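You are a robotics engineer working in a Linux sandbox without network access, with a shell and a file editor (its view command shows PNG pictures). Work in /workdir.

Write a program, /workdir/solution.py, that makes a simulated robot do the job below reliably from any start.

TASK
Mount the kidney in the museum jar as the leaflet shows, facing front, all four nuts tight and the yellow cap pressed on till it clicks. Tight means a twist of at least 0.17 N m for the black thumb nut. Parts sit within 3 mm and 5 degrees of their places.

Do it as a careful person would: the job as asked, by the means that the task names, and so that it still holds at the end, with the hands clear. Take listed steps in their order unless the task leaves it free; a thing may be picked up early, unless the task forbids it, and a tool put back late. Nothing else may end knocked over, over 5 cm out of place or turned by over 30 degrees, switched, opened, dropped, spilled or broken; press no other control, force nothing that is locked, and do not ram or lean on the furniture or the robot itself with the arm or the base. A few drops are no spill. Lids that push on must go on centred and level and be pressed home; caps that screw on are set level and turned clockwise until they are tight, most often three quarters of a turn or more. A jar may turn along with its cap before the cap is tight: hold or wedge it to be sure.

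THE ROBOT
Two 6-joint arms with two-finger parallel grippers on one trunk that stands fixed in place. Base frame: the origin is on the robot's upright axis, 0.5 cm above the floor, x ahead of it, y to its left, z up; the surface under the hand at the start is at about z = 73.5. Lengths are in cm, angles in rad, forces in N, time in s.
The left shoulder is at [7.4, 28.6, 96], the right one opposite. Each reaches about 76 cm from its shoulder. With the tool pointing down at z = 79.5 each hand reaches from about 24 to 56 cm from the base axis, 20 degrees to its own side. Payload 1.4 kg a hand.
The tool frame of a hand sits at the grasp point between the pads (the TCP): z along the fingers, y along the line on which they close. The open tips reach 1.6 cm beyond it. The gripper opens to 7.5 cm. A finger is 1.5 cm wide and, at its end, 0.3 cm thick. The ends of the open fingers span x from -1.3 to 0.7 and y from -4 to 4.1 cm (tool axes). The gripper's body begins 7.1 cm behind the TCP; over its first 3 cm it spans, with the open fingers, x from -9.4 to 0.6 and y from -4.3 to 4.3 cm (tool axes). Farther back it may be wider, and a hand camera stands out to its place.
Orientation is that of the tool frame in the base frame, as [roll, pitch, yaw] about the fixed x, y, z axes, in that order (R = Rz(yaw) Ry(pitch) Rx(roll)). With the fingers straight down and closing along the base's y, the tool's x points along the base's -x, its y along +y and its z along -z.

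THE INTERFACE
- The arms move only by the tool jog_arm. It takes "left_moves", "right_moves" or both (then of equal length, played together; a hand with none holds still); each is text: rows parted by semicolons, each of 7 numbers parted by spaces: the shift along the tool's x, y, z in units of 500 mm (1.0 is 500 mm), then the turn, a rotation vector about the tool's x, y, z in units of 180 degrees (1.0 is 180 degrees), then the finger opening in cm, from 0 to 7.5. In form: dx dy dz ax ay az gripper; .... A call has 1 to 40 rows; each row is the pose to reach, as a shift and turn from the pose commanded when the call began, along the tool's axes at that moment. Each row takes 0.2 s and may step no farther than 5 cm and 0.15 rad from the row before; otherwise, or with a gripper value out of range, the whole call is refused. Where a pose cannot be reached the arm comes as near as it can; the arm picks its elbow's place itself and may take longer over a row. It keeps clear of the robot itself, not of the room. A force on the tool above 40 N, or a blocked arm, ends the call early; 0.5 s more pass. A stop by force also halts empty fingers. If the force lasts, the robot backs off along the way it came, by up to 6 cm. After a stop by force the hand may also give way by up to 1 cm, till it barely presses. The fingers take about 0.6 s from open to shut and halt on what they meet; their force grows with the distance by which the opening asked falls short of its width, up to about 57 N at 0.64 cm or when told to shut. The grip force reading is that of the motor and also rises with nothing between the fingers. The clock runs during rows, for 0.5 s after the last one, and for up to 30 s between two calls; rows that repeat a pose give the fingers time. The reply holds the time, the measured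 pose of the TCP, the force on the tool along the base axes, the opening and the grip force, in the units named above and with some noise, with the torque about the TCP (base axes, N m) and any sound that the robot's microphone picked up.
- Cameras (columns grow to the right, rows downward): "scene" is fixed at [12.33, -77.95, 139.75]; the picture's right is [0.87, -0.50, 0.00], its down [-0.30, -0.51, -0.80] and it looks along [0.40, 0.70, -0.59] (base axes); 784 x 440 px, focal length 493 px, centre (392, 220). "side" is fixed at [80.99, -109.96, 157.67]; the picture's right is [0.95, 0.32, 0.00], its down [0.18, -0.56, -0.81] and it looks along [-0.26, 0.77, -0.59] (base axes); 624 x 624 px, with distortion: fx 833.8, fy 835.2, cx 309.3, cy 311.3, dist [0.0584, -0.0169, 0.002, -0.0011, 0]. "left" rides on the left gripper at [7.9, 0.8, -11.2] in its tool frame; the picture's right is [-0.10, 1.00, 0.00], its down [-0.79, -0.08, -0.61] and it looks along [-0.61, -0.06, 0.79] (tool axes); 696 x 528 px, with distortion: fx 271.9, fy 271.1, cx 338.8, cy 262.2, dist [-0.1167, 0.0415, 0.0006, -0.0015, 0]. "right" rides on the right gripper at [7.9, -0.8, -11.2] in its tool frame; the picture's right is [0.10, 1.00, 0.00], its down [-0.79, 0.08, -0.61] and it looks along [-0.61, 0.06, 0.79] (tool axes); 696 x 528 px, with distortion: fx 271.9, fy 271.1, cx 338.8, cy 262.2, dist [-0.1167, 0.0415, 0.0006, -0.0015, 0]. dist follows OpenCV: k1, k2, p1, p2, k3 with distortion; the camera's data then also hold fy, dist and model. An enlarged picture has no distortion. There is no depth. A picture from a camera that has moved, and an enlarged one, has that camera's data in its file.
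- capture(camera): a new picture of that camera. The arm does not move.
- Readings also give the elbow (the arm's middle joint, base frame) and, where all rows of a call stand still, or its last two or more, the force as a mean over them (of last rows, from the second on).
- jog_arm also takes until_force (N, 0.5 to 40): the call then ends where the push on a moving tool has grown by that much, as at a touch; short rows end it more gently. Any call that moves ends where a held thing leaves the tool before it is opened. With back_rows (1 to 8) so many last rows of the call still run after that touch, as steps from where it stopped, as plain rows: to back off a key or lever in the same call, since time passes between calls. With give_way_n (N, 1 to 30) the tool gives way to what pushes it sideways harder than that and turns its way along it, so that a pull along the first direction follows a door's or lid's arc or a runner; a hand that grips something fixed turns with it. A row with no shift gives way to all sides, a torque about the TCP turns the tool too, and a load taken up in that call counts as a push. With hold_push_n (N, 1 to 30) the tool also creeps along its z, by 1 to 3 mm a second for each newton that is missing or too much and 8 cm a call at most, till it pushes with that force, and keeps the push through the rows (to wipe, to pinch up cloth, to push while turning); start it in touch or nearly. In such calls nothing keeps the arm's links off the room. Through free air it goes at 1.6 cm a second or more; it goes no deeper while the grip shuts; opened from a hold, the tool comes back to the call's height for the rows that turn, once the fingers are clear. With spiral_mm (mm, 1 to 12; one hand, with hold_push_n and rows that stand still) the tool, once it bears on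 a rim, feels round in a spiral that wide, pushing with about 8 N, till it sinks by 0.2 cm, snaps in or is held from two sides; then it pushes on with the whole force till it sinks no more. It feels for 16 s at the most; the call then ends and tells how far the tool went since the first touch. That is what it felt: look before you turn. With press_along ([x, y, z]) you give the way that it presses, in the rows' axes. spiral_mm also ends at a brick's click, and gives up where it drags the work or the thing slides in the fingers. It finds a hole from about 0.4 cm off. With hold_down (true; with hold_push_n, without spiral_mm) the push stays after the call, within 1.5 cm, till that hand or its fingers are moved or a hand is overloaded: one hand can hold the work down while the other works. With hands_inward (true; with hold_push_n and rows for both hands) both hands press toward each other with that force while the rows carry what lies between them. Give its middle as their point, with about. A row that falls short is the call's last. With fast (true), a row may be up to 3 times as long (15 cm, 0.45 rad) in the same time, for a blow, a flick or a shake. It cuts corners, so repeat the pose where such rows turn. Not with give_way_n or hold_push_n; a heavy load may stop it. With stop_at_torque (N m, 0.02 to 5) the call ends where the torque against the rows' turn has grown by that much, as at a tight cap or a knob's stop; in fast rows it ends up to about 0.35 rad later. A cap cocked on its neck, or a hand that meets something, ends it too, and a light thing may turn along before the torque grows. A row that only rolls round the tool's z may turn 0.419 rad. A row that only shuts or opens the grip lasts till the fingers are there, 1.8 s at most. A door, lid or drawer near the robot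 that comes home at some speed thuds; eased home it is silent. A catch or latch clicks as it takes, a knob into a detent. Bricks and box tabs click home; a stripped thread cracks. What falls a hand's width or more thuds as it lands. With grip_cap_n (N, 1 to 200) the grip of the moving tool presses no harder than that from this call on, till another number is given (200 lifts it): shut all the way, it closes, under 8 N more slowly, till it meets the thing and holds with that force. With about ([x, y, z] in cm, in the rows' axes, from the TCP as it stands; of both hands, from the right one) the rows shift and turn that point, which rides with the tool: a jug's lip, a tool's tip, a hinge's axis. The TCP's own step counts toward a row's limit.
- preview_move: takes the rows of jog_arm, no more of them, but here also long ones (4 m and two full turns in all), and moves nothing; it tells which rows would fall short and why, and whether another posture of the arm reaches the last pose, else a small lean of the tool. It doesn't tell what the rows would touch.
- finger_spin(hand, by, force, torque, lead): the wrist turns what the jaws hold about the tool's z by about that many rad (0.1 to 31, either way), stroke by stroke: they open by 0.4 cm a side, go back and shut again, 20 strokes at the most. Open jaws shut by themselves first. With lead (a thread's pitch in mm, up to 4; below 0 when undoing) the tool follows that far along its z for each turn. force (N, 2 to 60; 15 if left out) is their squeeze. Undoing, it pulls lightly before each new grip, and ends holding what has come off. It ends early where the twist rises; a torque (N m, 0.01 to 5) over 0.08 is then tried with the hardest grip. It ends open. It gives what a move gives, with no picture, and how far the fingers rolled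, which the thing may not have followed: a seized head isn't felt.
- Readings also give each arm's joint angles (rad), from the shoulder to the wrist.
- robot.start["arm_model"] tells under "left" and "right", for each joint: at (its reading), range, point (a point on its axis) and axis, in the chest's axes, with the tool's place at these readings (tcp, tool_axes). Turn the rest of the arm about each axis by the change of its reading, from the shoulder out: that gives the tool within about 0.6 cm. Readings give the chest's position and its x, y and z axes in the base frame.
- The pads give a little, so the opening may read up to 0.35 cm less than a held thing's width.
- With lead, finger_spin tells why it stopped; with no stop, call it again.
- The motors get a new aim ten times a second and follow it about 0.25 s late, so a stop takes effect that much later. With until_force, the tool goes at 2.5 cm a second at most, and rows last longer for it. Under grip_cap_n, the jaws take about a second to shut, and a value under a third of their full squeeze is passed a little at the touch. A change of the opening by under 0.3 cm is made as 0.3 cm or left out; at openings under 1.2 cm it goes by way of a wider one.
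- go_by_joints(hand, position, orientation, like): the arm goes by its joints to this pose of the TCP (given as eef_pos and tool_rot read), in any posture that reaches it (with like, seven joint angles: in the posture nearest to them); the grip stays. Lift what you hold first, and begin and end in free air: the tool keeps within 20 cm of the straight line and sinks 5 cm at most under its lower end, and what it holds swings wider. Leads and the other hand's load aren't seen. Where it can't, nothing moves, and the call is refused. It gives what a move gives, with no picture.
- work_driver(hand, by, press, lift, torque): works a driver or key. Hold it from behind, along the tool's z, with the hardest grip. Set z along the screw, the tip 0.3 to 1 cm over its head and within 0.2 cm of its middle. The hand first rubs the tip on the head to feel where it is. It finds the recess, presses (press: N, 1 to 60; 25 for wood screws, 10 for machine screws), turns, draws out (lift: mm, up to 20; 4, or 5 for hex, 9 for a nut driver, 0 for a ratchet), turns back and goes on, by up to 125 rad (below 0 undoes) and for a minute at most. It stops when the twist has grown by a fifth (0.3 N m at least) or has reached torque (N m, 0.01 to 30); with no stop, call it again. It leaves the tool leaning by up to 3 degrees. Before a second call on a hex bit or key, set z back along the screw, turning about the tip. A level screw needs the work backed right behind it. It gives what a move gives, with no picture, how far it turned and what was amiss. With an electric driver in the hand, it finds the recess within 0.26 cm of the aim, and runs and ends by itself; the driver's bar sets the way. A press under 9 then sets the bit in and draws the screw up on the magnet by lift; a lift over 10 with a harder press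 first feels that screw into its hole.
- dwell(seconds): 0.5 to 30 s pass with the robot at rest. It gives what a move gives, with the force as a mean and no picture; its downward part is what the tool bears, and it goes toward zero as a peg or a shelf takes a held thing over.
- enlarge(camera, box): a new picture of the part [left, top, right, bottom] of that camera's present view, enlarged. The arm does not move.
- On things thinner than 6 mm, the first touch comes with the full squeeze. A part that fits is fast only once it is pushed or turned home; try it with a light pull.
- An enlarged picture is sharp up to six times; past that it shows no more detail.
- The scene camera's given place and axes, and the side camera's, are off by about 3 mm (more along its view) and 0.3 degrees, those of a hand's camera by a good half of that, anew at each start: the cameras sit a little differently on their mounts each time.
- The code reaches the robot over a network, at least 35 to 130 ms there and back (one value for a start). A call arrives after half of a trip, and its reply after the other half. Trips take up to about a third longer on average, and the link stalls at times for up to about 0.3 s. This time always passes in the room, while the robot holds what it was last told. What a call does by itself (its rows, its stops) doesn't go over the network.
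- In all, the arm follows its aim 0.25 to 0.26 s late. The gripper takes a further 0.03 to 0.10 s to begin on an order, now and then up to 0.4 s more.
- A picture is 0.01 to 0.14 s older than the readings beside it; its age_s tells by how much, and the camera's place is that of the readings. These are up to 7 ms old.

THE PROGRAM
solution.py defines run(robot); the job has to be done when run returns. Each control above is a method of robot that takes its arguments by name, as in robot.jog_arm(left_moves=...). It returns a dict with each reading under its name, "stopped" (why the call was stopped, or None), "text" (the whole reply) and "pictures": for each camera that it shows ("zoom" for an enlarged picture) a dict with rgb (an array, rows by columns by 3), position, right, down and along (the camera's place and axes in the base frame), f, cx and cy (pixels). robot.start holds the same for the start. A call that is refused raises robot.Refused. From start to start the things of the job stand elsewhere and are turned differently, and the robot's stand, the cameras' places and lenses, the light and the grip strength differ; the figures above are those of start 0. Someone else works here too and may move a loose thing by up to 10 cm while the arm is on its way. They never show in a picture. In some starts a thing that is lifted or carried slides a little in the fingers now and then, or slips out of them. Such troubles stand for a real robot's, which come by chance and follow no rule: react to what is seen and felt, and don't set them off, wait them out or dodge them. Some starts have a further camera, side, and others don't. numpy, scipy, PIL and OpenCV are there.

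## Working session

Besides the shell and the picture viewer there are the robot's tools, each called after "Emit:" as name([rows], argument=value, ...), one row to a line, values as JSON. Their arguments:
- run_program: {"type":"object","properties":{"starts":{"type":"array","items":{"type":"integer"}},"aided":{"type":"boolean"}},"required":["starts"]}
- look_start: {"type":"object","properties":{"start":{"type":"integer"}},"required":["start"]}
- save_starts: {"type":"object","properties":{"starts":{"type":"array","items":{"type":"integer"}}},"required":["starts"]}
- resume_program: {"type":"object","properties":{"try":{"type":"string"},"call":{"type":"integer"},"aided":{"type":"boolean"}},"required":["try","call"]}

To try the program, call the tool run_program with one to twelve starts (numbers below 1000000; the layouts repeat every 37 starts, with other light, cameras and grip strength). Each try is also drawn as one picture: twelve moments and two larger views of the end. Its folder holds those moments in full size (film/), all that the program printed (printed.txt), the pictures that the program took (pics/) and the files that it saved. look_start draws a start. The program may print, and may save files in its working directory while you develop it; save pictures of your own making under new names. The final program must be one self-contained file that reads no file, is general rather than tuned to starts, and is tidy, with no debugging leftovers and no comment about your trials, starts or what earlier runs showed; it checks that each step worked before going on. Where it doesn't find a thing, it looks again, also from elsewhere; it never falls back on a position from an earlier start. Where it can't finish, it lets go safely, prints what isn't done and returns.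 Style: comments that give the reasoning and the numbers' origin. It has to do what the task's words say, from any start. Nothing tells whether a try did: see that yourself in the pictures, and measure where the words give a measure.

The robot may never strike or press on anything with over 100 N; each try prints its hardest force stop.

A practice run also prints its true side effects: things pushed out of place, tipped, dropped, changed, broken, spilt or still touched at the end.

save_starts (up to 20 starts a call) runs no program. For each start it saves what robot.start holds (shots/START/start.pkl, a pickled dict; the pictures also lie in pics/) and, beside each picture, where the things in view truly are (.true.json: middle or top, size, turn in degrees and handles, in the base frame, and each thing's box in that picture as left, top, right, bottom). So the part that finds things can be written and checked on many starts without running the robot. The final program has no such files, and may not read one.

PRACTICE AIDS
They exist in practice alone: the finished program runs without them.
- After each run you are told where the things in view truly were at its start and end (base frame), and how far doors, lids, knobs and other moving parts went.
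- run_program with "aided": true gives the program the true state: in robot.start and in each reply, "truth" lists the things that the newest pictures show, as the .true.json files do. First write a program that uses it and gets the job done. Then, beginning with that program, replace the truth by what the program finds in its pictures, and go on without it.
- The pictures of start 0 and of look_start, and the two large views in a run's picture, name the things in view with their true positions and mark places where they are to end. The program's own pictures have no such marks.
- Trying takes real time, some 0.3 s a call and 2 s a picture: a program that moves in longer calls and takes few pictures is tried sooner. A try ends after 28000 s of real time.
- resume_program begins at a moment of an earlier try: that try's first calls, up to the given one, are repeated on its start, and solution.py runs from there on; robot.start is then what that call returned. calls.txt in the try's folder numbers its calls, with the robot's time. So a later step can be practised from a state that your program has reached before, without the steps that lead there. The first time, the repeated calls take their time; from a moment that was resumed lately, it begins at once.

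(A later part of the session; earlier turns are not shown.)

```bash
cd /workdir && cat p/3_vision.py
```

```text
# ---------------------------------------------------------------------------
# The belief: where the things are and how the arms' readings err, as one
# Gaussian that each picture sharpens (an iterated Kalman filter). The things
# thus double as calibration targets for the arms.
# ---------------------------------------------------------------------------

SEEN = 0.42        # an outline counts as found from this fit on: wrong places give up to 0.35, right ones 0.6 and more


def on_table(distance, angle):
    """The spread of a pose that can only slide and turn on a level top."""
    return [distance, distance, 0, 0, 0, angle]


class Frame:
    """An uncertain pose that rides on a parent frame."""

    def __init__(self, belief, T, parent, spread):
        self.belief, self.value, self.parent = belief, T, parent
        self.slots = len(belief.covariance) + np.arange(len(spread))
        self.shape = None
        self.placed = True
        belief.covariance = block_diag(belief.covariance, np.diag(np.square(spread)))
        belief.frames.append(self)

    def local(self):
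        return self.value

    def move(self, step):
        self.value = nudge(self.value, step)

    def twists(self):
        """The nudge that each of its numbers gives it."""
        return np.eye(6)

    def chain(self):
        return [self] + (self.parent.chain() if self.parent else [])

    @property
    def known(self):
        return all(frame.placed for frame in self.chain())

    @property
    def pose(self):
        return self.parent.pose @ self.local() if self.parent else self.local()

    def loosen(self, spread):
        self.belief.covariance[self.slots, self.slots] += np.square(spread)


class Thing(Frame):
    def __init__(self, belief, name, shape):
        super().__init__(belief, np.eye(4), None, np.zeros(6))
        self.name, self.shape, self.placed = name, shape, False
        self.round = name in ("nut", "cap")

    def put(self, parent, T, spread):
        """Forget what was known: the thing is now about at T on that parent."""
        self.parent, self.value, self.placed = parent, T, True
        self.belief.covariance[self.slots] = self.belief.covariance[:, self.slots] = 0
        self.loosen(spread)


class Tool(Frame):
    """The true tool, given the joint readings. Each joint has an offset and some play, and gives under the
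    arm's weight; the first one bears no weight, and trails its motor by the backlash of its gears instead.
    Over the last centimetre of the reach the readings run off further, by a centimetre or so."""

    # Sizes, from fits of the hand cameras' true poses to their readings (rad; rad; rad, then rad per N m; rad).
    OFFSET = np.array([0.005, 0.015, 0.015, 0.04, 0.03, 0.06])
    PLAY = np.array([0.8, 0.8, 0.8, 1.5, 2.0, 2.5]) * 1e-3
    GIVE = np.array([2, 0.8, 0.8, 7, 7, 0]) * 1e-3
    STRETCH = np.array([0.025, 0.025, 0.025, 0.01, 0.005, 0.005])

    def __init__(self, belief, shoulder):
        super().__init__(belief, np.r_[np.zeros(12), self.GIVE, np.zeros(6)], shoulder,
                         np.r_[self.OFFSET, self.PLAY, 0.6 * self.GIVE, self.STRETCH])
        self.readings = np.zeros(6)
        self.slack = 0.0          # where the first joint lies in its backlash, from -1 to 1

    def shares(self, q):
        """How much offset, play, give and stretch count at a posture."""
        bend = q[..., 2:3] + np.arctan2(24.5, 6)
        return 1, 1, weight_torques(q) + [self.slack, 0, 0, 0, 0, 0], np.clip(1 - bend / 0.4, 0, 1)

    def error(self, q):
        return sum(part * share for part, share in zip(self.value.reshape(4, 6), self.shares(q)))

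    def local(self):
        return forward(self.readings + self.error(self.readings))

    def move(self, step):
        self.value = self.value + step

    def twists(self):
        R = self.local()[:3, :3].T
        J = block_diag(R, R) @ jacobian(self.readings + self.error(self.readings))
        return np.hstack([J * share for share in self.shares(self.readings)])

    def read(self, q):
        """Take new readings. What was learnt of the play fades as the arm moves."""
        kept = np.exp(-np.abs(q - self.readings).max() / 0.1)
        self.slack = np.clip(self.slack - (q - self.readings)[0] / self.GIVE[0], -1, 1)
        self.readings = q
        self.value = self.value * np.repeat([1, kept, 1, 1], 6)
        self.belief.covariance[self.slots[6:12]] *= kept
        self.belief.covariance[:, self.slots[6:12]] *= kept
        self.loosen(np.r_[np.zeros(6), self.PLAY * np.sqrt(1 - kept ** 2), np.zeros(12)])


class View:
    """An enlarged (hence undistorted) picture. It holds good until its camera moves."""

    def __init__(self, picture, camera):
        self.camera, self.rgb, self.f = camera, picture["rgb"], picture["f"]
        self.centre = np.array([picture["cx"], picture["cy"]]) - 0.5
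        self.size = np.array(self.rgb.shape[1::-1])
        self.smooth = cv2.GaussianBlur(self.rgb.astype(np.float32), (0, 0), 0.9)

    def project(self, points):
        seen = apply(inv(self.camera.pose), points)
        return seen[..., :2] / np.maximum(seen[..., 2:], 1e-3) * self.f + self.centre

    def sample(self, pixels):
        u, v = np.moveaxis(pixels.clip(-9, 9999).astype(np.float32), -1, 0)
        return cv2.remap(self.smooth, u, v, cv2.INTER_LINEAR, borderMode=cv2.BORDER_REPLICATE)


class Outline:
    """Points along the edges of a thing that a view should show, and the edges found beside them."""

    SPACING = 5        # pixels between the points
    KEPT = 8           # edges kept for each point

    def __init__(self, view, thing):
        self.view, self.thing = view, thing
        E, W, C = thing.shape.edges, thing.pose, view.camera.pose
        a, b, first, second = E[:, 0:3], E[:, 3:6], E[:, 6:9], E[:, 9:12]
        eye = (inv(W) @ C)[:3, 3]
        facing = [((eye - a) * n).sum(1) > 0 for n in (first, second)]
        rim = facing[0] != facing[1]
        shown = rim | (facing[0] & facing[1] & (E[:, 17] > 0))
        length = norm(view.project(apply(W, a)) - view.project(apply(W, b))).clip(0, 1500) * shown
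        ends = np.cumsum(length)
        along = np.arange(self.SPACING / 2, ends[-1], self.SPACING)
        i = np.searchsorted(ends, along)
        points = b[i] + (a[i] - b[i]) * ((ends[i] - along) / length[i])[:, None]
        outward = unit(np.cross(b[i] - a[i], points - eye))
        outward = outward * np.sign((outward * (first + second)[i]).sum(1))[:, None] @ W[:3, :3].T
        world = apply(W, points)
        pixels = view.project(world)
        pixel_size = norm(world - C[:3, 3])[:, None] / view.f
        good = (pixels > 4).all(1) & (pixels < view.size - 5).all(1)
        good[good] = ~thing.belief.hidden(C[:3, 3], world[good])
        # An outline that runs right beside something nearer would be taken for that one's.
        beside = world + (2.5 * outward + 10 * unit(C[:3, 3] - world)) * pixel_size
        check = good & rim[i]
        good[check] = ~thing.belief.hidden(C[:3, 3], beside[check])
        i = i[good]
        self.points, self.pixels, self.pixel_size = points[good], pixels[good], pixel_size[good, 0]
        self.normals = unit((outward[good] @ C[:3, :3])[:, :2])
        self.tint, self.level = E[i, 12:15] * rim[i, None], E[i, 15]
        self.weight = E[i, 16] * np.where(rim[i], 1, E[i, 17])
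        self.stride = np.clip(length[i] / 20, 0.7, 2.5)

    def search(self, reach):
        """Find the strongest edges within `reach` pixels across the outline, averaging along it."""
        across = np.arange(-reach - 2, reach + 3)
        line = self.pixels[:, None] + self.normals[:, None] * across[:, None]
        tangent = (self.normals[:, ::-1] * [1, -1] * self.stride[:, None])[:, None]
        profile = sum(self.view.sample(line + k * tangent) for k in range(-2, 3)) / 5
        change = (profile[:, :-2] - profile[:, 2:]) / 2
        slope = np.where(self.tint.any(1)[:, None], np.einsum("nsc,nc->ns", change, self.tint), norm(change) / 1.73)
        before, here, after = slope[:, :-2], slope[:, 1:-1], slope[:, 2:]
        peaks = np.where((here > before) & (here >= after) & (here > 0), here, 0)
        places = across[2:-2] + (0.5 * (before - after) / np.minimum(before - 2 * here + after, -1e-6)).clip(-0.5, 0.5)
        best = np.argsort(-peaks, axis=1)[:, :self.KEPT]
        peaks = np.take_along_axis(peaks, best, 1) ** 2
        self.places = np.take_along_axis(places, best, 1)
        self.clarity = peaks / (peaks + self.level[:, None] ** 2 + 0.02 * peaks[:, :1])

    def slopes(self):
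        """How far each point moves across the outline (pixels) with each number of the belief."""
        C = self.view.camera.pose
        world = apply(self.thing.pose, self.points)
        seen = apply(inv(C), world)
        depth = seen[:, 2:]
        pull = np.c_[self.normals, -(self.normals * seen[:, :2] / depth).sum(1)] * self.view.f / depth @ C[:3, :3].T
        return self.thing.belief.slopes(self.thing, self.view.camera, world, pull)

    def matches(self):
        """For each point, how much better an edge lies under it now than a little to its sides (up to 1)."""
        now = ((self.view.project(apply(self.thing.pose, self.points)) - self.pixels) * self.normals).sum(1)
        blur = np.hypot(1.0, 0.02 / self.pixel_size)[:, None]
        chance = np.mean([nearest_edge(self.places, self.clarity, now + k, blur)[1] for k in (-7, -5, 5, 7)])
        return (nearest_edge(self.places, self.clarity, now, blur)[1] - chance) / max(0.8 - chance, 0.3)


def nearest_edge(places, clarity, now, blur):
    """The way to the edge that each point most likely belongs to, and the trust in it."""
    likely = clarity * np.exp(-0.5 * ((places - now[:, None]) / blur) ** 2)
    return (likely * places).sum(1) / (likely.sum(1) + 1e-12) - now, likely.max(1) / (likely.max(1) + 0.25)


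class Belief:
    def __init__(self):
        self.frames = []
        self.covariance = np.zeros((0, 0))
        self.random = np.random.default_rng(0)

    def save(self):
        return self.covariance.copy(), [(f.value, f.parent, f.placed) for f in self.frames]

    def restore(self, saved):
        self.covariance = saved[0].copy()
        for frame, state in zip(self.frames, saved[1]):
            frame.value, frame.parent, frame.placed = state

    def move(self, step):
        for frame in self.frames:
            frame.move(step[frame.slots])

    def hidden(self, eye, points):
        """Which points have a solid between them and the eye."""
        if len(points) > 4000:
            return np.concatenate([self.hidden(eye, part) for part in np.array_split(points, len(points) // 2000)])
        out = np.zeros(len(points), bool)
        for frame in self.frames:
            if frame.known and frame.shape and len(points):
                planes = (np.vstack(frame.shape.solids) @ inv(frame.pose)).astype(np.float32)
                starts = np.cumsum([0] + [len(s) for s in frame.shape.solids[:-1]])
                rate = planes[:, :3] @ (points - eye).astype(np.float32).T + np.float32(1e-9)
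                # Solids count 0.1 mm smaller, so that they don't hide their own edges.
                cut = -(planes[:, :3] @ eye + planes[:, 3] + 0.01).astype(np.float32)[:, None] / rate
                enters = np.maximum.reduceat(np.where(rate < 0, cut, 0), starts).clip(0, None)
                leaves = np.minimum.reduceat(np.where(rate > 0, cut, 1), starts).clip(None, 1)
                out |= ((0 < enters) & (enters < leaves)).any(0)
        return out

    def slopes(self, mover, watcher, points, directions):
        """How far points on one frame move along directions, as seen from another, with each number."""
        J = np.zeros((len(points), len(self.covariance)))
        for frame in set(mover.chain()) ^ set(watcher.chain()):
            W = frame.pose
            local = np.c_[directions @ W[:3, :3], np.cross(points - W[:3, 3], directions) @ W[:3, :3]]
            J[:, frame.slots] = local @ frame.twists() * (1 if frame in mover.chain() else -1)
        return J

    def measure(self, slopes, misses, spread):
        """Take in measurements, each good to `spread`, that exceed what was believed by `misses`."""
        PJ = self.covariance @ slopes.T
        gain = PJ @ inv(slopes @ PJ + np.eye(len(slopes)) * spread ** 2)
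        self.move(gain @ misses)
        self.covariance = self.covariance - gain @ PJ.T

    def sight(self, thing, camera, place, spread):
        """Take in that a thing's upright axis passes within `spread` cm of the line of sight to a place."""
        point = np.r_[thing.pose[:2, 3], place[2]]
        across = np.linalg.svd([place - camera.pose[:3, 3]])[2][1:]
        self.measure(self.slopes(thing, camera, np.array([point, point]), across), across @ (place - point), spread)

    def doubt(self, mover, watcher, points=((0, 0, 0),)):
        """The widest standard deviation of points on one frame, as seen from another."""
        widest = 0
        for point in apply(mover.pose, points):
            J = self.slopes(mover, watcher, np.tile(point, (3, 1)), np.eye(3))
            widest = max(widest, np.linalg.eigvalsh(J @ self.covariance @ J.T)[-1])
        return np.sqrt(widest)

    def _hunt(self, A, places, clarity, weight, gone, width, reach):
        """Cross-entropy search, along the ways in which the belief is least sure, for the step that
        lays most points on edges. Steps count in standard deviations; A turns them into pixels."""
        pick = self.random.choice(len(weight), 300, p=weight / weight.sum())
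        _, sizes, ways = np.linalg.svd(A[pick], full_matrices=False)
        ways = ways[:max(1, min(10, (sizes > 0.4 * np.sqrt(len(pick))).sum()))]
        pixels = np.arange(-reach - 1, reach + 2)
        moves = (A[pick] @ ways.T).astype(np.float32)
        blurs = np.geomspace(max(reach / 9, 1.5), 1.3, 9)
        tables = [np.pad((clarity[pick, :, None] * np.exp(-0.5 * ((places[pick, :, None] - pixels[1:-1]) / blur) ** 2))
                         .max(1), ((0, 0), (1, 1))).astype(np.float32).ravel() for blur in blurs]
        rows = np.arange(len(pick)) * len(pixels)
        found = []
        for start in width * np.array([0.3, 0.7, 1.0, 1.4])[:2 + 2 * (reach > 20)]:
            middle, root = np.zeros(len(ways)), np.eye(len(ways)) * start
            for table in tables:
                steps = middle + self.random.standard_normal((800, len(ways))) @ root.T
                at = (steps.astype(np.float32) @ moves.T + (reach + 1.5)).clip(0, len(pixels) - 1).astype(np.int32)
                score = table[rows + at].sum(1) - 0.4 * ((steps + ways @ gone) ** 2).sum(1)
                best = steps[np.argsort(-score)[:40]]
                middle = best[:12].mean(0)
                root = np.linalg.cholesky(np.atleast_2d(np.cov(best.T)) + 0.12 * root @ root.T)
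            found.append((score.max(), middle @ ways))
        return max(found, key=lambda f: f[0])[1]

    def _fit(self, pairs, widths, moved):
        """Lay outlines, given as (view, thing), on their pictures, searching so many standard deviations
        wide in turn. `moved` is how far the mean has come already from where the covariance was centred.
        Returns that anew, and for each outline its fit (0 by chance, 1 at best) and its weight."""
        n = len(moved)
        root = np.linalg.cholesky(self.covariance + 1e-12 * np.eye(n))
        gone, information = np.linalg.solve(root, moved), np.eye(n)
        for width in widths:
            outlines = [o for o in (Outline(*pair) for pair in pairs) if len(o.points) >= 12]
            if not outlines:
                break
            A = np.vstack([o.slopes() for o in outlines]) @ root
            doubt = np.percentile(norm(A), 95) * width
            reach = int(np.clip(2.5 * doubt, 10, 120))
            for o in outlines:
                o.search(reach)
            places, clarity, pixel_size = (np.concatenate([getattr(o, name) for o in outlines])
                                           for name in ("places", "clarity", "pixel_size"))
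            # Errors along an outline hang together: count it as 40 free points at most, each good
            # to 0.6 pixels and to 0.15 mm of the shape.
            weight = np.concatenate([o.weight * min(1, 40 / o.weight.sum()) for o in outlines])
            worth = weight / (0.6 ** 2 + (0.015 / pixel_size) ** 2)
            step = self._hunt(A, places, clarity, weight, gone, width, reach) if doubt > 1.5 else np.zeros(n)
            for blur in np.geomspace(2.2, 0.9, 8):
                way, trust = nearest_edge(places, clarity, A @ step, np.hypot(blur, 0.012 / pixel_size)[:, None])
                weighted = A.T * (worth * trust)
                information = weighted @ A + np.eye(n)
                step = step + np.linalg.solve(information, weighted @ way - step - gone)
            self.move(root @ step)
            gone += step
        self.covariance = root @ np.linalg.solve(information, root.T)
        return root @ gone, {(o.view, o.thing): (np.average(o.matches(), weights=o.weight), o.weight.sum())
                             for o in outlines}

    def _fit_in_turn(self, views, things):
        """Fit things to one picture after the other, searching wider while an outline fits badly,
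        then all outlines that did fit together."""
        prior, moved, fits = self.covariance.copy(), np.zeros(len(self.covariance)), {}
        for view in views:
            before, tries = self.save(), []
            for width in 1, 2, 4:
                self.restore(before)
                step, found = self._fit([(view, thing) for thing in things], (width, 0.3, 0), np.zeros_like(moved))
                tries.append((sum(fit * np.sqrt(weight) for fit, weight in found.values()) / width ** 0.15,
                              step, found, self.save()))
                if all(fit > 0.65 for fit, _ in found.values()):
                    break
            _, step, found, after = max(tries, key=lambda t: t[0])
            fits.update(found)
            good = any(fit > SEEN for fit, _ in found.values())
            self.restore(after if good else before)
            moved += step * good
        self.covariance = prior
        fits.update(self._fit([pair for pair in fits if fits[pair][0] > SEEN], (0, 0), moved)[1])
        return fits

    def observe(self, views, things):
        """Take in pictures of some things. The first picture can mislead, as of a sheet seen edge on, so
        where they disagree each gets its turn at being first. Returns each thing's fits, best first."""
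        before, tries = self.save(), []
        for first in range(max(len(views), 1)):
            self.restore(before)
            fits = self._fit_in_turn(views[first:] + views[:first], things)
            tries.append((sum(fit * np.sqrt(weight) for fit, weight in fits.values()), fits, self.save()))
            if all(fit > 0.6 for fit, _ in fits.values()):
                break
        _, fits, after = max(tries, key=lambda t: t[0])
        self.restore(after)
        return {thing: sorted((fits[v, t][0] for v, t in fits if t is thing), reverse=True) for thing in things}


# ---------------------------------------------------------------------------
# First guesses, by colour, on a picture laid flat on the table.
# ---------------------------------------------------------------------------

MAP_STEP = 1 / 3
MAP_X, MAP_Y = np.arange(15, 98, MAP_STEP), np.arange(-70, 66, MAP_STEP)     # a little more than the arms reach
YAWS = np.arange(-180, 0, 5) * DEG           # those at which a thing's front is toward the robot

# For each kind: colour, the height at which that shows, half sizes of the patch and of its hole.
PATCHES = {"jar": ("dark", 1.2, (9, 6.5), (5.5, 3.2)), "holder": ("wood", 1.0, (7, 6), (0, 0)),
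           "gasket": ("red", 1.8, (8.2, 5.3), (5.2, 2.8)), "lid": (None, 0.7, (8.2, 5.3), (0, 0)),
           "nut": ("dark", 1.0, (1.2, 1.2), (0, 0)), "cap": ("yellow", 1.0, (1.3, 1.3), (0, 0))}


def flatten(view, table, height):
    """A view laid on the level at that height over the table, and which cells of the map it shows."""
    points = grid(MAP_X, MAP_Y, [table.pose[2, 3] + height])
    pixels = view.project(points)
    shown = (pixels > 0).all(1) & (pixels < view.size).all(1)
    shown[shown] = ~table.belief.hidden(view.camera.pose[:3, 3], points[shown])
    shown = shown.reshape(len(MAP_X), len(MAP_Y))
    flat = view.sample(pixels.reshape(len(MAP_X), len(MAP_Y), 2)) + 8
    if shown.any():
        flat /= np.median(flat[shown], axis=0)       # most of it is grey: this takes out the colour cast
    return flat, shown


def stencil(size, yaw):
    """The x and y, in a thing's own axes, of the cells round it."""
    radius = int((np.hypot(*size) + 2) / MAP_STEP)
    cells = np.arange(-radius, radius + 1) * MAP_STEP
    return apply(turn("z", -yaw), grid(cells, cells, [0]))[:, :2].T.reshape(2, len(cells), -1)


def colour_scores(flat, shown, colour, size, hole):
    """For each yaw and each cell, how much more of a colour a patch there has than its surroundings."""
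    flat = np.where(shown[..., None], flat, 1)
    light = flat.mean(2)
    red, green, blue = np.moveaxis(flat, 2, 0) / light
    small = size[0] < 2
    light = light * 80 / cv2.medianBlur((light * 80).clip(1, 255).astype(np.uint8), 25 if small else 121)

    def ramp(value, zero, one):
        return np.clip((value - zero) / (one - zero), 0, 1)

    evidence = shown * {"dark": ramp(light, 0.9, 0.55) * ramp(abs(red - blue), 0.45, 0.25),
                        "red": ramp(red - green, 0.3, 0.5),
                        "yellow": ramp(green - blue, 0.2, 0.45) * ramp(red - green, 0.55, 0.4),
                        "wood": ramp(red - blue, 0.1, 0.22) * ramp(red - green, 0.45, 0.3)}[colour]
    for yaw in YAWS[:1] if small else YAWS:
        x, y = np.abs(stencil(size, yaw))
        outside = np.hypot(x, y) - size[0] if small else np.maximum(x - size[0], y - size[1])
        patch = (outside < 0) & ~((x < hole[0]) & (y < hole[1]))
        around = (outside > 0.7) & (outside < 2)
        yield cv2.filter2D(evidence.astype(np.float32), -1, patch / patch.sum() - 1.5 * around / around.sum())


def edge_scores(flat, shown, size):
    """For each yaw and each cell, how well edges run along all four sides of a clear rectangle there."""
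    light = cv2.GaussianBlur(np.log(flat[..., 0]), (0, 0), 0.8)      # greenish glass shows best in red
    slope = (cv2.Sobel(light, -1, 0, 1) + 1j * cv2.Sobel(light, -1, 1, 0)) / 8
    # Squaring makes an edge count alike from either side; 1 % a cell is a clear edge.
    edges = slope ** 2 / (abs(slope) ** 2 + 0.01 ** 2) * cv2.erode(shown.astype(np.uint8), np.ones((5, 5)))
    for yaw in YAWS:
        x, y = stencil(size, yaw)
        facing = (edges * np.exp(-2j * yaw)).real.astype(np.float32)
        sides = [(1, (abs(x - end) < 0.35) & (abs(y) < size[1])) for end in both(size[0])]
        sides += [(-1, (abs(y - end) < 0.35) & (abs(x) < size[0])) for end in both(size[1])]
        yield np.prod([cv2.filter2D(sign * facing, -1, side / side.sum()).clip(0.01, 1) for sign, side in sides], 0) ** 0.25


def likeness(view, kind, table):
    colour, height, size, hole = PATCHES[kind]
    flat, shown = flatten(view, table, height)
    scores = colour_scores(flat, shown, colour, size, hole) if colour else edge_scores(flat, shown, size)
    return np.array(list(scores)).clip(0, None), shown


def guesses(views, kind, table, centre):
    """Likely places of that kind of thing, best first, each as (camera, place, yaw). A thing on the table
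    shows alike in every view, unlike its picture on the leaflet; and the kit lies round a centre."""
    maps = [likeness(view, kind, table) for view in views]
    accord = sum(np.array([cv2.dilate(s, np.ones((4, 4))) for s in scores]) * shown for scores, shown in maps)
    accord /= sum(shown for _, shown in maps) + 0.5
    accord *= np.exp(-(norm(grid(MAP_X, MAP_Y) - centre) / 50) ** 4).reshape(accord.shape[1:])
    found = []
    for view, (scores, _) in zip(views, maps):
        merit = accord * np.sqrt(scores)
        best = merit.max(0)
        for i, j in np.argwhere((best == cv2.dilate(best, np.ones((9, 9)))) & (best > 0.01)):
            place = np.array([MAP_X[i], MAP_Y[j], table.pose[2, 3] + PATCHES[kind][1]])
            found.append((best[i, j], view.camera, place, YAWS[merit[:, i, j].argmax()]))
    return [f[1:] for f in sorted(found, key=lambda f: -f[0])]
```

```bash
cd /workdir && cat p/5_bench.py p/6_hands.py
```

```text
# ---------------------------------------------------------------------------
# The bench: both arms, the things, and the ways between them.
# ---------------------------------------------------------------------------

def box_distance(points, boxes):
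    """From each point to the nearest of some boxes; below zero inside one."""
    beyond = np.abs(points[..., None, :] - boxes.mean(2)) - (boxes[:, :, 1] - boxes[:, :, 0]) / 2
    return (norm(beyond.clip(0, None)) + beyond.max(-1).clip(None, 0)).min(-1)


def found(fits):
    """Whether the fits of a thing in several views, best first, show that it is where it is believed to be."""
    return len(fits) > 0 and (fits[0] > 0.7 or np.mean(fits[:2]) > 0.55)


class Bench:
    AMPLE = 6.0        # clearances aren't worked out beyond this

    def __init__(self, robot):
        self.robot = robot
        self.belief = belief = Belief()
        self.table = Frame(belief, shift(z=73.8), None, [0, 0, 0.9, 0, 0, 0])
        self.scene = Camera(robot, belief, "scene", None, np.eye(4), [0.3, 0.3, 0.5, 0.005, 0.005, 0.005])
        self.arms = self.left, self.right = [Arm(robot, belief, side, self.on_reply) for side in ("left", "right")]
        self.jar = Thing(belief, "jar", jar_shape())
        self.holder = Thing(belief, "holder", holder_shape())
        self.plate = Thing(belief, "blue plate", plate_shape())
        self.mount = Thing(belief, "kidney mount", mount_shape())
        self.gasket = Thing(belief, "gasket", gasket_shape())
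        self.rest = Thing(belief, "gasket rest", rest_shape())
        self.lid = Thing(belief, "lid", lid_shape())
        self.cap = Thing(belief, "cap", cap_shape())
        self.nuts = [Thing(belief, "nut", nut_shape()) for _ in STUDS]
        self.things = [f for f in belief.frames if isinstance(f, Thing)]
        # The two sheets stand loosely in the holder's slots.
        self.plate.put(self.holder, shift(0, 3.6, 0.78), [0.2, 0.07, 0, 0.02, 0, 0.008])
        self.mount.put(self.holder, shift(0, -2.37, 0.78) @ turn("x", 0.025), [0.2, 0.07, 0, 0.025, 0, 0.008])
        self.heard = ""

    def on_reply(self, reply):
        for arm in self.arms:
            arm.take(reply)
        self.heard += reply["text"]

    def other(self, arm):
        return self.right if arm is self.left else self.left

    def family(self, thing):
        """A thing and what rides on it."""
        return [t for t in self.things if t.known and thing in t.chain()]

    def group(self, thing):
        """The family of what stands on the table and bears a thing."""
        return self.family(thing if thing.parent is self.table else thing.parent)

    # -- Room to move -------------------------------------------------------

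    def room(self, arm, q, opening=None, ignoring=(), load=True):
        """For each posture, the clearance from the table, the things and the other arm."""
        middles, radii = arm.balls(q, opening, load)
        clear = np.full(middles.shape[:-1], self.AMPLE) + radii
        # Ignoring the table excuses only the fingers and their load, which are points.
        clear = np.minimum(clear, middles[..., 2] - self.table.pose[2, 3] + 9 * (radii == 0) * (self.table in ignoring))
        for thing in self.things:
            if thing.known and thing not in ignoring and thing is not arm.held:
                local, boxes = apply(inv(thing.pose), middles), thing.shape.boxes
                bounds = np.array([np.c_[boxes.min((0, 2)), boxes.max((0, 2))]])
                near = box_distance(local, bounds) < clear
                clear[near] = np.minimum(clear[near], box_distance(local[near], boxes))
        clear = (clear - radii).min(-1)
        other = self.other(arm)
        return clear if other in ignoring else np.minimum(clear, self.apart(arm, q, other.q))

    def apart(self, arm, q, others):
        """The clearance between the arms, less the 3 cm that the robot wants between its own parts."""
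        sets = []
        for a, postures in (arm, q), (self.other(arm), np.atleast_2d(others)):
            middles, radii = a.balls(postures, 7.5, load=False)
            keep = (radii > 0) | (np.arange(len(radii)) % 11 == 0)
            sets.append((middles[..., keep, :], radii[keep]))
        (mine, radii), (theirs, their_radii) = sets
        distance = cdist(mine.reshape(-1, 3), theirs.reshape(-1, 3)) - np.tile(their_radii, len(theirs))
        return (distance.min(1).reshape(mine.shape[:-1]) - radii).min(-1) - 3

    def route(self, arm, goal):
        """The shortest way to a posture that keeps 2 cm clear, by raised or drawn-in postures if need be."""
        def detours(q):
            T = arm.pose_at(q)
            inward, back = unit((arm.shoulder.pose - T)[:2, 3]), -unit(T[:2, 2])
            postures, ease = arm.solve(np.array([shift(*aside, up) @ T for aside in ((0, 0), 3 * back, 7 * inward, 16 * inward)
                                                 for up in (0, 5, 11, 18, 26)]))
            return [q] + [p for p in postures[1:][ease[1:] > 0.3] if self.room(arm, p) > 2] + [self.parking(arm)]

        def length(a, b):
            return np.abs(a - b) @ [40, 40, 30, 15, 12, 5]

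        starts, ends, tried = detours(arm.q), detours(goal), {}

        def free(a, b):
            key = a.tobytes() + b.tobytes()
            if key not in tried:
                along = np.linspace(0, 1, int(length(a, b) / 2.5) + 3)
                clear = self.room(arm, a + along[:, None] * (b - a))
                # Near an end that is itself close to something, it is enough not to come closer.
                needed = np.minimum(clear[0] + along * length(a, b) / 16, clear[-1] + (1 - along) * length(a, b) / 16)
                tried[key] = (clear > np.minimum(needed - 0.3, 2)).all()
            return tried[key]

        ways = [[arm.q, a, b, goal] for a in starts for b in ends]
        for way in sorted(ways, key=lambda w: sum(map(length, w, w[1:]))):
            if free(way[0], way[1]) and free(way[2], way[3]) and free(way[1], way[2]):
                return way[1:]
        return None

    def travel(self, arm, T, later=()):
        """Through free air to T. The other arm makes way for that and for the poses that come later."""
        postures, ease = arm.solve(np.array([T, *later]))
        if ease[0] < 0.02:
            raise Trouble(f"the {arm.side} arm can't reach there")
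        other = self.other(arm)
        way = self.apart(arm, postures, other.q).min() > 2 and self.route(arm, postures[0])
        if not way:
            self.park(other)
            way = self.route(arm, postures[0])
        if not way:
            raise Trouble(f"there is no clear way for the {arm.side} arm")
        arm.follow(way, 2.5 if arm.held else 4.0)

    def parking(self, arm):
        T = shift(31, 42 * arm.outward, 105) @ leaning(25 * DEG * arm.outward, 35 * DEG)
        return inverse(inv(SHOULDERS[arm.side]) @ T)[0]

    def park(self, arm):
        """Out of the way. Rows are relative, so this also ties the command to a known pose again."""
        q = self.parking(arm)
        if np.abs(q - arm.told).max() > 1e-6:
            way = self.route(arm, q)
            if not way:
                raise Trouble(f"there is no clear way for the {arm.side} arm")
            arm.follow(way)
            T = SHOULDERS[arm.side] @ forward(q)
            self.on_reply(self.robot.go_by_joints(hand=arm.side, position=T[:3, 3].tolist(),
                                                  orientation=Rotation.from_matrix(T[:3, :3]).as_euler("xyz").tolist()))
            arm.told, arm.trim = q, np.zeros(6)

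    # -- Looking ------------------------------------------------------------

    def watch(self, arm, points, across=None, later=(), slope=35 * DEG):
        """Bring an arm's camera to see these points from near by, down at about that slope, and if it
        can be, square to the direction `across`. It keeps clear of the other arm's later poses."""
        middle, size = points.mean(0), norm(np.ptp(points, axis=0))
        nearest = max(21, 1.4 * size)
        heading, dip, distance, skew = grid(np.arange(-130, 131, 10) * DEG, np.arange(12, 76, 9) * DEG,
                                            nearest + np.array([0, 4, 9, 15, 23]), np.array([-28, 0, 28]) * DEG).T
        sight = np.c_[np.cos(heading) * np.cos(dip), np.sin(heading) * np.cos(dip), -np.sin(dip)]
        eyes = middle - sight * distance[:, None]
        # The part of the picture that the hand leaves free lies round 10 degrees over the tool's z.
        T = shift(*eyes.T) @ turn("z", heading + skew) @ turn("y", 100 * DEG + dip) @ shift(*-arm.camera.value[:3, 3])
        q, ease = arm.solve(T)
        merit = -distance / 20 - 1.5 * abs(dip - slope) - 0.5 * abs(skew) - 0.2 * np.abs(q - arm.q).max(1)
        if across is not None:
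            merit -= 2.5 * (unit(sight[:, :2]) @ unit(across[:2])) ** 2
        other = self.other(arm)
        taken = np.vstack([other.q, *(other.solve(T)[0] for T in later)])
        best, seen = None, 0
        arm.tool.placed = arm.shoulder.placed = False
        for i in sorted(np.flatnonzero(ease > 0.8), key=lambda i: -merit[i]):
            if seen > 60 or best and best[0] > merit[i]:
                break
            if self.apart(arm, q[i], taken) > 2.5 and self.room(arm, q[i]) > 3:
                seen += 1
                worth = merit[i] - 3 * self.belief.hidden(eyes[i], points + 0.3 * unit(eyes[i] - points)).mean()
                best = max(best, (worth, i)) if best else (worth, i)
        arm.tool.placed = arm.shoulder.placed = True
        way = best and self.route(arm, q[best[1]])
        if way:
            arm.follow(way)
        return bool(way)

    def look(self, cameras, things, points=None):
        """Picture some things with each camera that sees them, and fit them. Returns the fits."""
        self.on_reply(self.robot.dwell(seconds=0.5))
        if points is None:
            points = np.vstack([apply(t.pose, t.shape.points) for t in things])
        self.views = [c.look(points, 0.6 + 2 * max(self.belief.doubt(t, c) for t in things))
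                      for c in cameras if c.sees(points + unit(c.pose[:3, 3] - points)).mean() > 0.15]
        return self.belief.observe(self.views, things)

    def confirm(self, thing, cameras, things, points=None):
        """Look, and make sure that one of the things is about where it was believed to be."""
        if not found(self.look(cameras, things, points)[thing]):
            raise Trouble(f"I don't see the {thing.name} where it should be")

    def lay(self, thing, place, yaw):
        """Suppose that a thing stands on the table about there, as it does at the start."""
        height = REST_HEIGHT if thing is self.gasket else 0
        thing.put(self.table, shift(*place[:2], height) @ turn("z", yaw), on_table(5, 0 if thing.round else 0.12))

    def find(self, thing, views):
        """Follow up the likely places in wide views with enlarged ones, till the thing's outline fits."""
        places = guesses(views, thing.name, self.table, self.jar.pose[:2, 3] if self.jar.known else (55, 8))
        tried = []
        for camera, place, yaw in places:
            taken = [t for t in self.things if t.known
                     and box_distance(apply(inv(t.pose), [place]), t.shape.boxes) < 0.8 * thing.shape.boxes[0][1, 1]]
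            if taken or any(norm(place - p) < 2 and abs(yaw - y) < 0.3 for p, y in tried) or len(tried) == 5:
                continue
            tried.append((place, yaw))
            saved = self.belief.save()
            self.lay(thing, place, yaw)
            self.belief.sight(thing, camera, place, 0.8)
            for view in views:
                same = [p for c, p, _ in places if c is view.camera is not camera
                        and norm((p - thing.pose[:3, 3])[:2]) < 3 * self.belief.doubt(thing, c)]
                if same:
                    self.belief.sight(thing, view.camera, same[0], 0.8)
            if found(self.look([view.camera for view in views], self.family(thing))[thing]):
                if thing is self.gasket and not self.rest.known:
                    self.rest.put(self.table, shift(z=-REST_HEIGHT) @ thing.value, np.zeros(6))
                return True
            self.belief.restore(saved)
        return False

    def survey(self, things):
        """From above, with all cameras, check that things are where they were, and find those that
        aren't; if need be, look again from other places."""
        free = [arm for arm in self.arms if not arm.held]
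        cameras, unchecked = [arm.camera for arm in free] + [self.scene], [t for t in things if t.known]
        for x, y, z, inward, lean in (31, 25, 110, 10, 27), (44, 24, 101, -5, 35), (40, 38, 103, 30, 35):
            for arm in free:
                T = shift(x, y * arm.outward, z) @ leaning(-inward * DEG * arm.outward, lean * DEG)
                if len(free) == 2 or self.apart(arm, arm.solve(T)[0], self.other(arm).q) > 3:
                    self.travel(arm, T)
            while unchecked:
                thing = unchecked.pop(0)
                thing.loosen(on_table(0.4, 0 if thing.round else 0.04))
                thing.placed = found(self.look(cameras, self.family(thing))[thing])
            if not all(thing.known for thing in things):
                self.on_reply(self.robot.dwell(seconds=0.5))
                views = [c.look(grid((30, 50, 80), (-52, 0, 48), [self.table.pose[2, 3]])) for c in cameras]
                for thing in things:
                    if not thing.known:
                        self.find(thing, views)
            if all(thing.known for thing in things):
                return
        raise Trouble("I can't find the " + " or the ".join(t.name for t in things if not t.known))


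# ---------------------------------------------------------------------------
# Handling: taking a thing, bringing it over its seat, and lowering it.
# ---------------------------------------------------------------------------

@dataclass
class Fitting:
    """How a part goes onto the jar. Heights count from its seat."""
    things: list           # any of these will do
    grips: np.ndarray      # tool poses on the part
    width: float           # of the part between the fingers
    force: float
    seats: np.ndarray      # the part's poses on the jar, all equally good
    keys: np.ndarray       # points of the part that have to meet their places
    entry: float           # the height at which it can first catch on something
    free: float            # the height at which it is let go
    rest: float = 0.0      # the height at which it then lies


ANY_TURN = turn("z", np.arange(0, 360, 12) * DEG)


def round_grips(height, leans=range(20, 61, 4)):
    """Grips on an upright round thing from every side."""
    heading, lean = grid(np.arange(-180, 180, 6) * DEG, np.array(leans) * DEG).T
    return shift(z=height) @ leaning(heading, lean)


def merit_of(grips, ease):
    """Ease is worth having up to 3; beyond that, the more upright and the nearer the middle the better."""
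    return np.where(ease > 0.1, ease.clip(None, 3) - np.arccos(-grips[:, 2, 2]) - 0.15 * norm(grips[:, :2, 3]), -np.inf)


class Handler(Bench):
    EASY = 0.7         # the ease that leaves room for the corrections of a fine move
    SPARE = 1.8        # how much wider than a thing the fingers open
    RISE = 3.5         # the height from which they come down on it; the holder's slots are 2.6 deep

    def __init__(self, robot):
        super().__init__(robot)
        self.landings = []     # where the held part came from and where it goes, each as (parent, pose)

    def comfort(self, arm, poses, opening=None, ignoring=(), spare=0.0):
        """For each pose its ease, cut down where the arm has little clearance beyond `spare`."""
        q, ease = arm.solve(poses)
        reached = ease > 0
        if reached.any():
            room = self.room(arm, q[reached], opening, (*ignoring, self.table, self.other(arm)), load=False)
            ease[reached] = np.minimum(ease[reached], 4 * (room - spare))
        return ease

    def eyes(self, arm):
        return [arm.camera, self.other(arm).camera, self.scene]

    def ease_at_jar(self, arm, fitting, jar):
        """For each grip, its ease in fitting the part to a jar at that pose, or at each of several poses."""
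        heights = np.array([fitting.free, fitting.entry + 1.5])
        poses = shift(z=heights)[:, None, None] @ fitting.seats[:, None] @ fitting.grips
        return arm.solve(jar[..., None, None, None, :, :] @ poses)[1].min(-3).max(-2)

    def ease_of_taking(self, arm, thing, fitting):
        poses = thing.pose @ fitting.grips
        return np.minimum(self.comfort(arm, poses, fitting.width + self.SPARE, [thing], 0.1),
                          arm.solve(shift(z=self.RISE) @ poses)[1])

    def best_grip(self, fitting):
        """The ease, arm, thing and grip that serve best both to take the part and to fit it."""
        options = []
        for arm in self.arms:
            at_jar = self.ease_at_jar(arm, fitting, self.jar.pose)
            for thing in fitting.things:
                ease = np.minimum(at_jar, self.ease_of_taking(arm, thing, fitting))
                merit = merit_of(fitting.grips, ease)
                options.append((merit.max(), ease[merit.argmax()], arm, thing, fitting.grips[merit.argmax()]))
        return max(options, key=lambda option: option[0])[1:]

    def pinch(self, arm, thing, width, force):
        """Shut the fingers on a thing. Their pads give, so the opening reads a little under its width."""
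        arm.fingers(0, force)
        if not max(width - 0.45, 0.08) < arm.width < width + 0.35:
            raise Trouble(f"the fingers shut to {arm.width:.2f} cm on the {thing.name}")

    def fetch(self, fitting):
        """Come down on a part from above, looking on the way, shut the fingers on it and lift it."""
        ease, arm, thing, grip = self.best_grip(fitting)
        log('grip', arm.side, ease, short(grip))
        if ease <= 0.1:
            raise Trouble(f"neither hand can bring the {thing.name} to the jar")
        arm.fingers(fitting.width + self.SPARE)
        self.travel(arm, shift(z=self.RISE) @ thing.pose @ grip, [thing.pose @ grip])
        for height in self.RISE, 0.4:
            arm.settle(shift(z=height) @ thing.pose @ grip, within=0.12)
            self.confirm(thing, [arm.camera], self.group(thing))
        arm.settle(thing.pose @ grip)
        T = inv(arm.pose) @ thing.pose
        self.pinch(arm, thing, fitting.width, fitting.force)
        log('shut', arm.width)
        self.landings = [(thing.parent, thing.value)]
        thing.put(arm.tool, T, self.slip(thing))
        arm.held = thing
        arm.glide(shift(z=self.RISE) @ arm.pose, 1.0)
        return arm

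    def slip(self, thing):
        """How far a thing may shift and turn in the fingers unnoticed. A sheet stays flat between them."""
        if thing in (self.plate, self.mount):
            return np.array([0.2, 0.06, 0.2, 0.012, 0.04, 0.01])
        return np.array([0.2, 0.2, 0.2, 0.04, 0.04, 0 if thing.round else 0.04])

    def offset(self, thing, seat):
        """How far a thing is shifted and turned from its seat on the jar."""
        return gap(self.jar.pose @ seat, thing.pose)

    def over(self, arm, seat, height):
        """The tool pose that holds the thing at a height over its seat."""
        return self.jar.pose @ shift(z=height) @ seat @ inv(arm.held.value)

    def inspect(self, arm, thing, seat, fitting):
        """Look at a part and at the top of the jar round its seat."""
        around = np.vstack([apply(self.jar.pose @ seat @ shift(*d), fitting.keys)
                            for d in grid(both(1.5), both(1.5), fitting.entry + np.array([-2.5, 0.5]))])
        fits = self.look(self.eyes(arm), list({thing: 0, **dict.fromkeys(self.family(self.jar))}),
                         np.vstack([around, apply(thing.pose, thing.shape.points)]))
        log('inspect', self.offset(thing, seat) * [1, 1, 1, 57, 57, 57], 'doubt %.3f' % self.belief.doubt(thing, self.jar, fitting.keys))
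        for t in self.jar, thing:
            if not found(fits[t]):
                raise Trouble(f"I don't see the {t.name} where it should be")

    def align(self, arm, seat, fitting, height, within):
        """By sight, bring the key points of the held part to a height straight over their places."""
        thing, keys = arm.held, fitting.keys
        for _ in range(4):
            arm.settle(self.over(arm, seat, height), apply(thing.value, keys), within)
            thing.loosen(self.slip(thing) / 4)
            self.inspect(arm, thing, seat, fitting)
            miss = apply(inv(self.jar.pose @ seat) @ thing.pose, keys) - keys
            if norm(miss[:, :2]).max() < 2 * within and abs(miss[:, 2] - height).max() < 0.25:
                return

    def lower(self, arm, seat, fitting):
        """Lower the held part by steps, and tell whether it came all the way. The arm is soft, so a part
        that catches merely stays behind; it is then rubbed lightly toward its place till it sinks."""
        thing, height, rubs = arm.held, fitting.entry, 0
        while height > fitting.free - 0.2:
            height = max(height - (0.35 if height > fitting.entry - 1.3 else 1.2), fitting.free - 0.2)
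            arm.kick(self.over(arm, seat, height))
            log('lower %.2f' % height, self.offset(thing, seat) * [1, 1, 1, 57, 57, 57])
            while self.offset(thing, seat)[2] > max(height, fitting.free) + 0.25:
                if rubs == 5:
                    return False
                rubs += 1
                x, y, z = self.offset(thing, seat)[:3]
                arm.kick(self.over(arm, seat @ shift(-0.6 * x, -0.6 * y), z), [0, 0, -0.7])
                log('  rub', self.offset(thing, seat) * [1, 1, 1, 57, 57, 57])
        return True

    def place(self, arm, fitting):
        """Put the held part on its seat and let go. The arm trembles by about a millimetre as it
        moves, which is as much as the parts allow: one that catches is lifted and tried again."""
        thing = arm.held
        ease = np.min([self.comfort(arm, self.over(arm, fitting.seats, fitting.entry + 1.5)),
                       self.comfort(arm, self.over(arm, fitting.seats, fitting.free), spare=-0.6)], 0)
        seat = fitting.seats[ease.argmax()]
        self.landings[1:] = [(self.jar, shift(z=fitting.rest) @ seat)]
        later = [self.over(arm, seat, height) for height in (fitting.entry, fitting.free)]
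        self.travel(arm, self.over(arm, seat, fitting.entry + 1.5), later)
        mouth = apply(self.jar.pose @ shift(z=fitting.entry) @ seat, fitting.keys)
        self.watch(self.other(arm), np.vstack([mouth + d for d in grid(both(0.8), both(0.8), [0.3])]),
                   mouth.mean(0) - arm.camera.pose[:3, 3], later, (15 if thing.round else 30) * DEG)
        self.align(arm, seat, fitting, fitting.entry + 1.0, 0.15)
        for _ in range(8):
            self.align(arm, seat, fitting, fitting.entry + 0.3, 0.08)
            arm.settle(self.over(arm, seat, fitting.entry + 0.3), apply(thing.value, fitting.keys), 0.07)
            if self.lower(arm, seat, fitting):
                break
            arm.glide(self.over(arm, seat, fitting.entry + 0.4))
            thing.loosen(self.slip(thing))
        else:
            raise Trouble(f"the {thing.name} won't go down")
        arm.fingers(fitting.width + 0.65)
        thing.put(*self.landings[1], [0.05, 0.05, 0.3, 0.02, 0.02, 0 if thing.round else 0.01])
        arm.held = None
        self.withdraw(arm)
        self.inspect(arm, thing, seat, fitting)
        return seat

    def point_at(self, thing, spot, force):
        """Bring a hand's shut fingertips just over a spot on a thing, such that they can press
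        down there with a force. Returns the arm, and the pose at which it touches."""
        grips, options = round_grips(PAD_HEIGHT - 0.15), []
        poses = shift(*apply(thing.pose, [spot])[0]) @ grips
        for arm in self.arms:
            q = arm.solve(poses)[0]
            told = q + [arm.wind_up(posture, [0, 0, -force]) for posture in q]
            ease = np.min([self.comfort(arm, shift(z=1.5) @ poses, 0.0, spare=0.5), arm.solve(arm.pose_at(told))[1],
                           self.comfort(arm, poses, 0.0, self.things)], 0)
            merit = merit_of(grips, ease)
            options.append((merit.max(), arm, grips[merit.argmax()]))
        merit, arm, grip = max(options, key=lambda option: option[0])
        if merit == -np.inf:
            raise Trouble(f"neither hand can press on the {thing.name}")
        arm.fingers(0, 20)
        self.travel(arm, shift(*apply(thing.pose, [spot])[0] + [0, 0, 1.5]) @ grip)
        self.confirm(thing, self.eyes(arm), self.group(thing))
        tool = shift(*apply(thing.pose, [spot])[0]) @ grip
        arm.settle(shift(z=0.5) @ tool, within=0.1)
        return arm, tool

    def withdraw(self, arm):
        """Lift a hand out from among the things: straight up if it can, else drawing back as well."""
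        back = unit((arm.shoulder.pose - arm.pose)[:2, 3])
        poses = np.array([shift(*back * b, up) @ arm.pose for up in (self.RISE, 2) for b in (0, 0.7, -0.7, 2, -2)])
        ease = arm.solve(poses)[1]
        arm.follow(arm.solve(poses[ease.clip(None, 0.1).argmax()])[0].clip(LOWEST, HIGHEST), 1.5)
```

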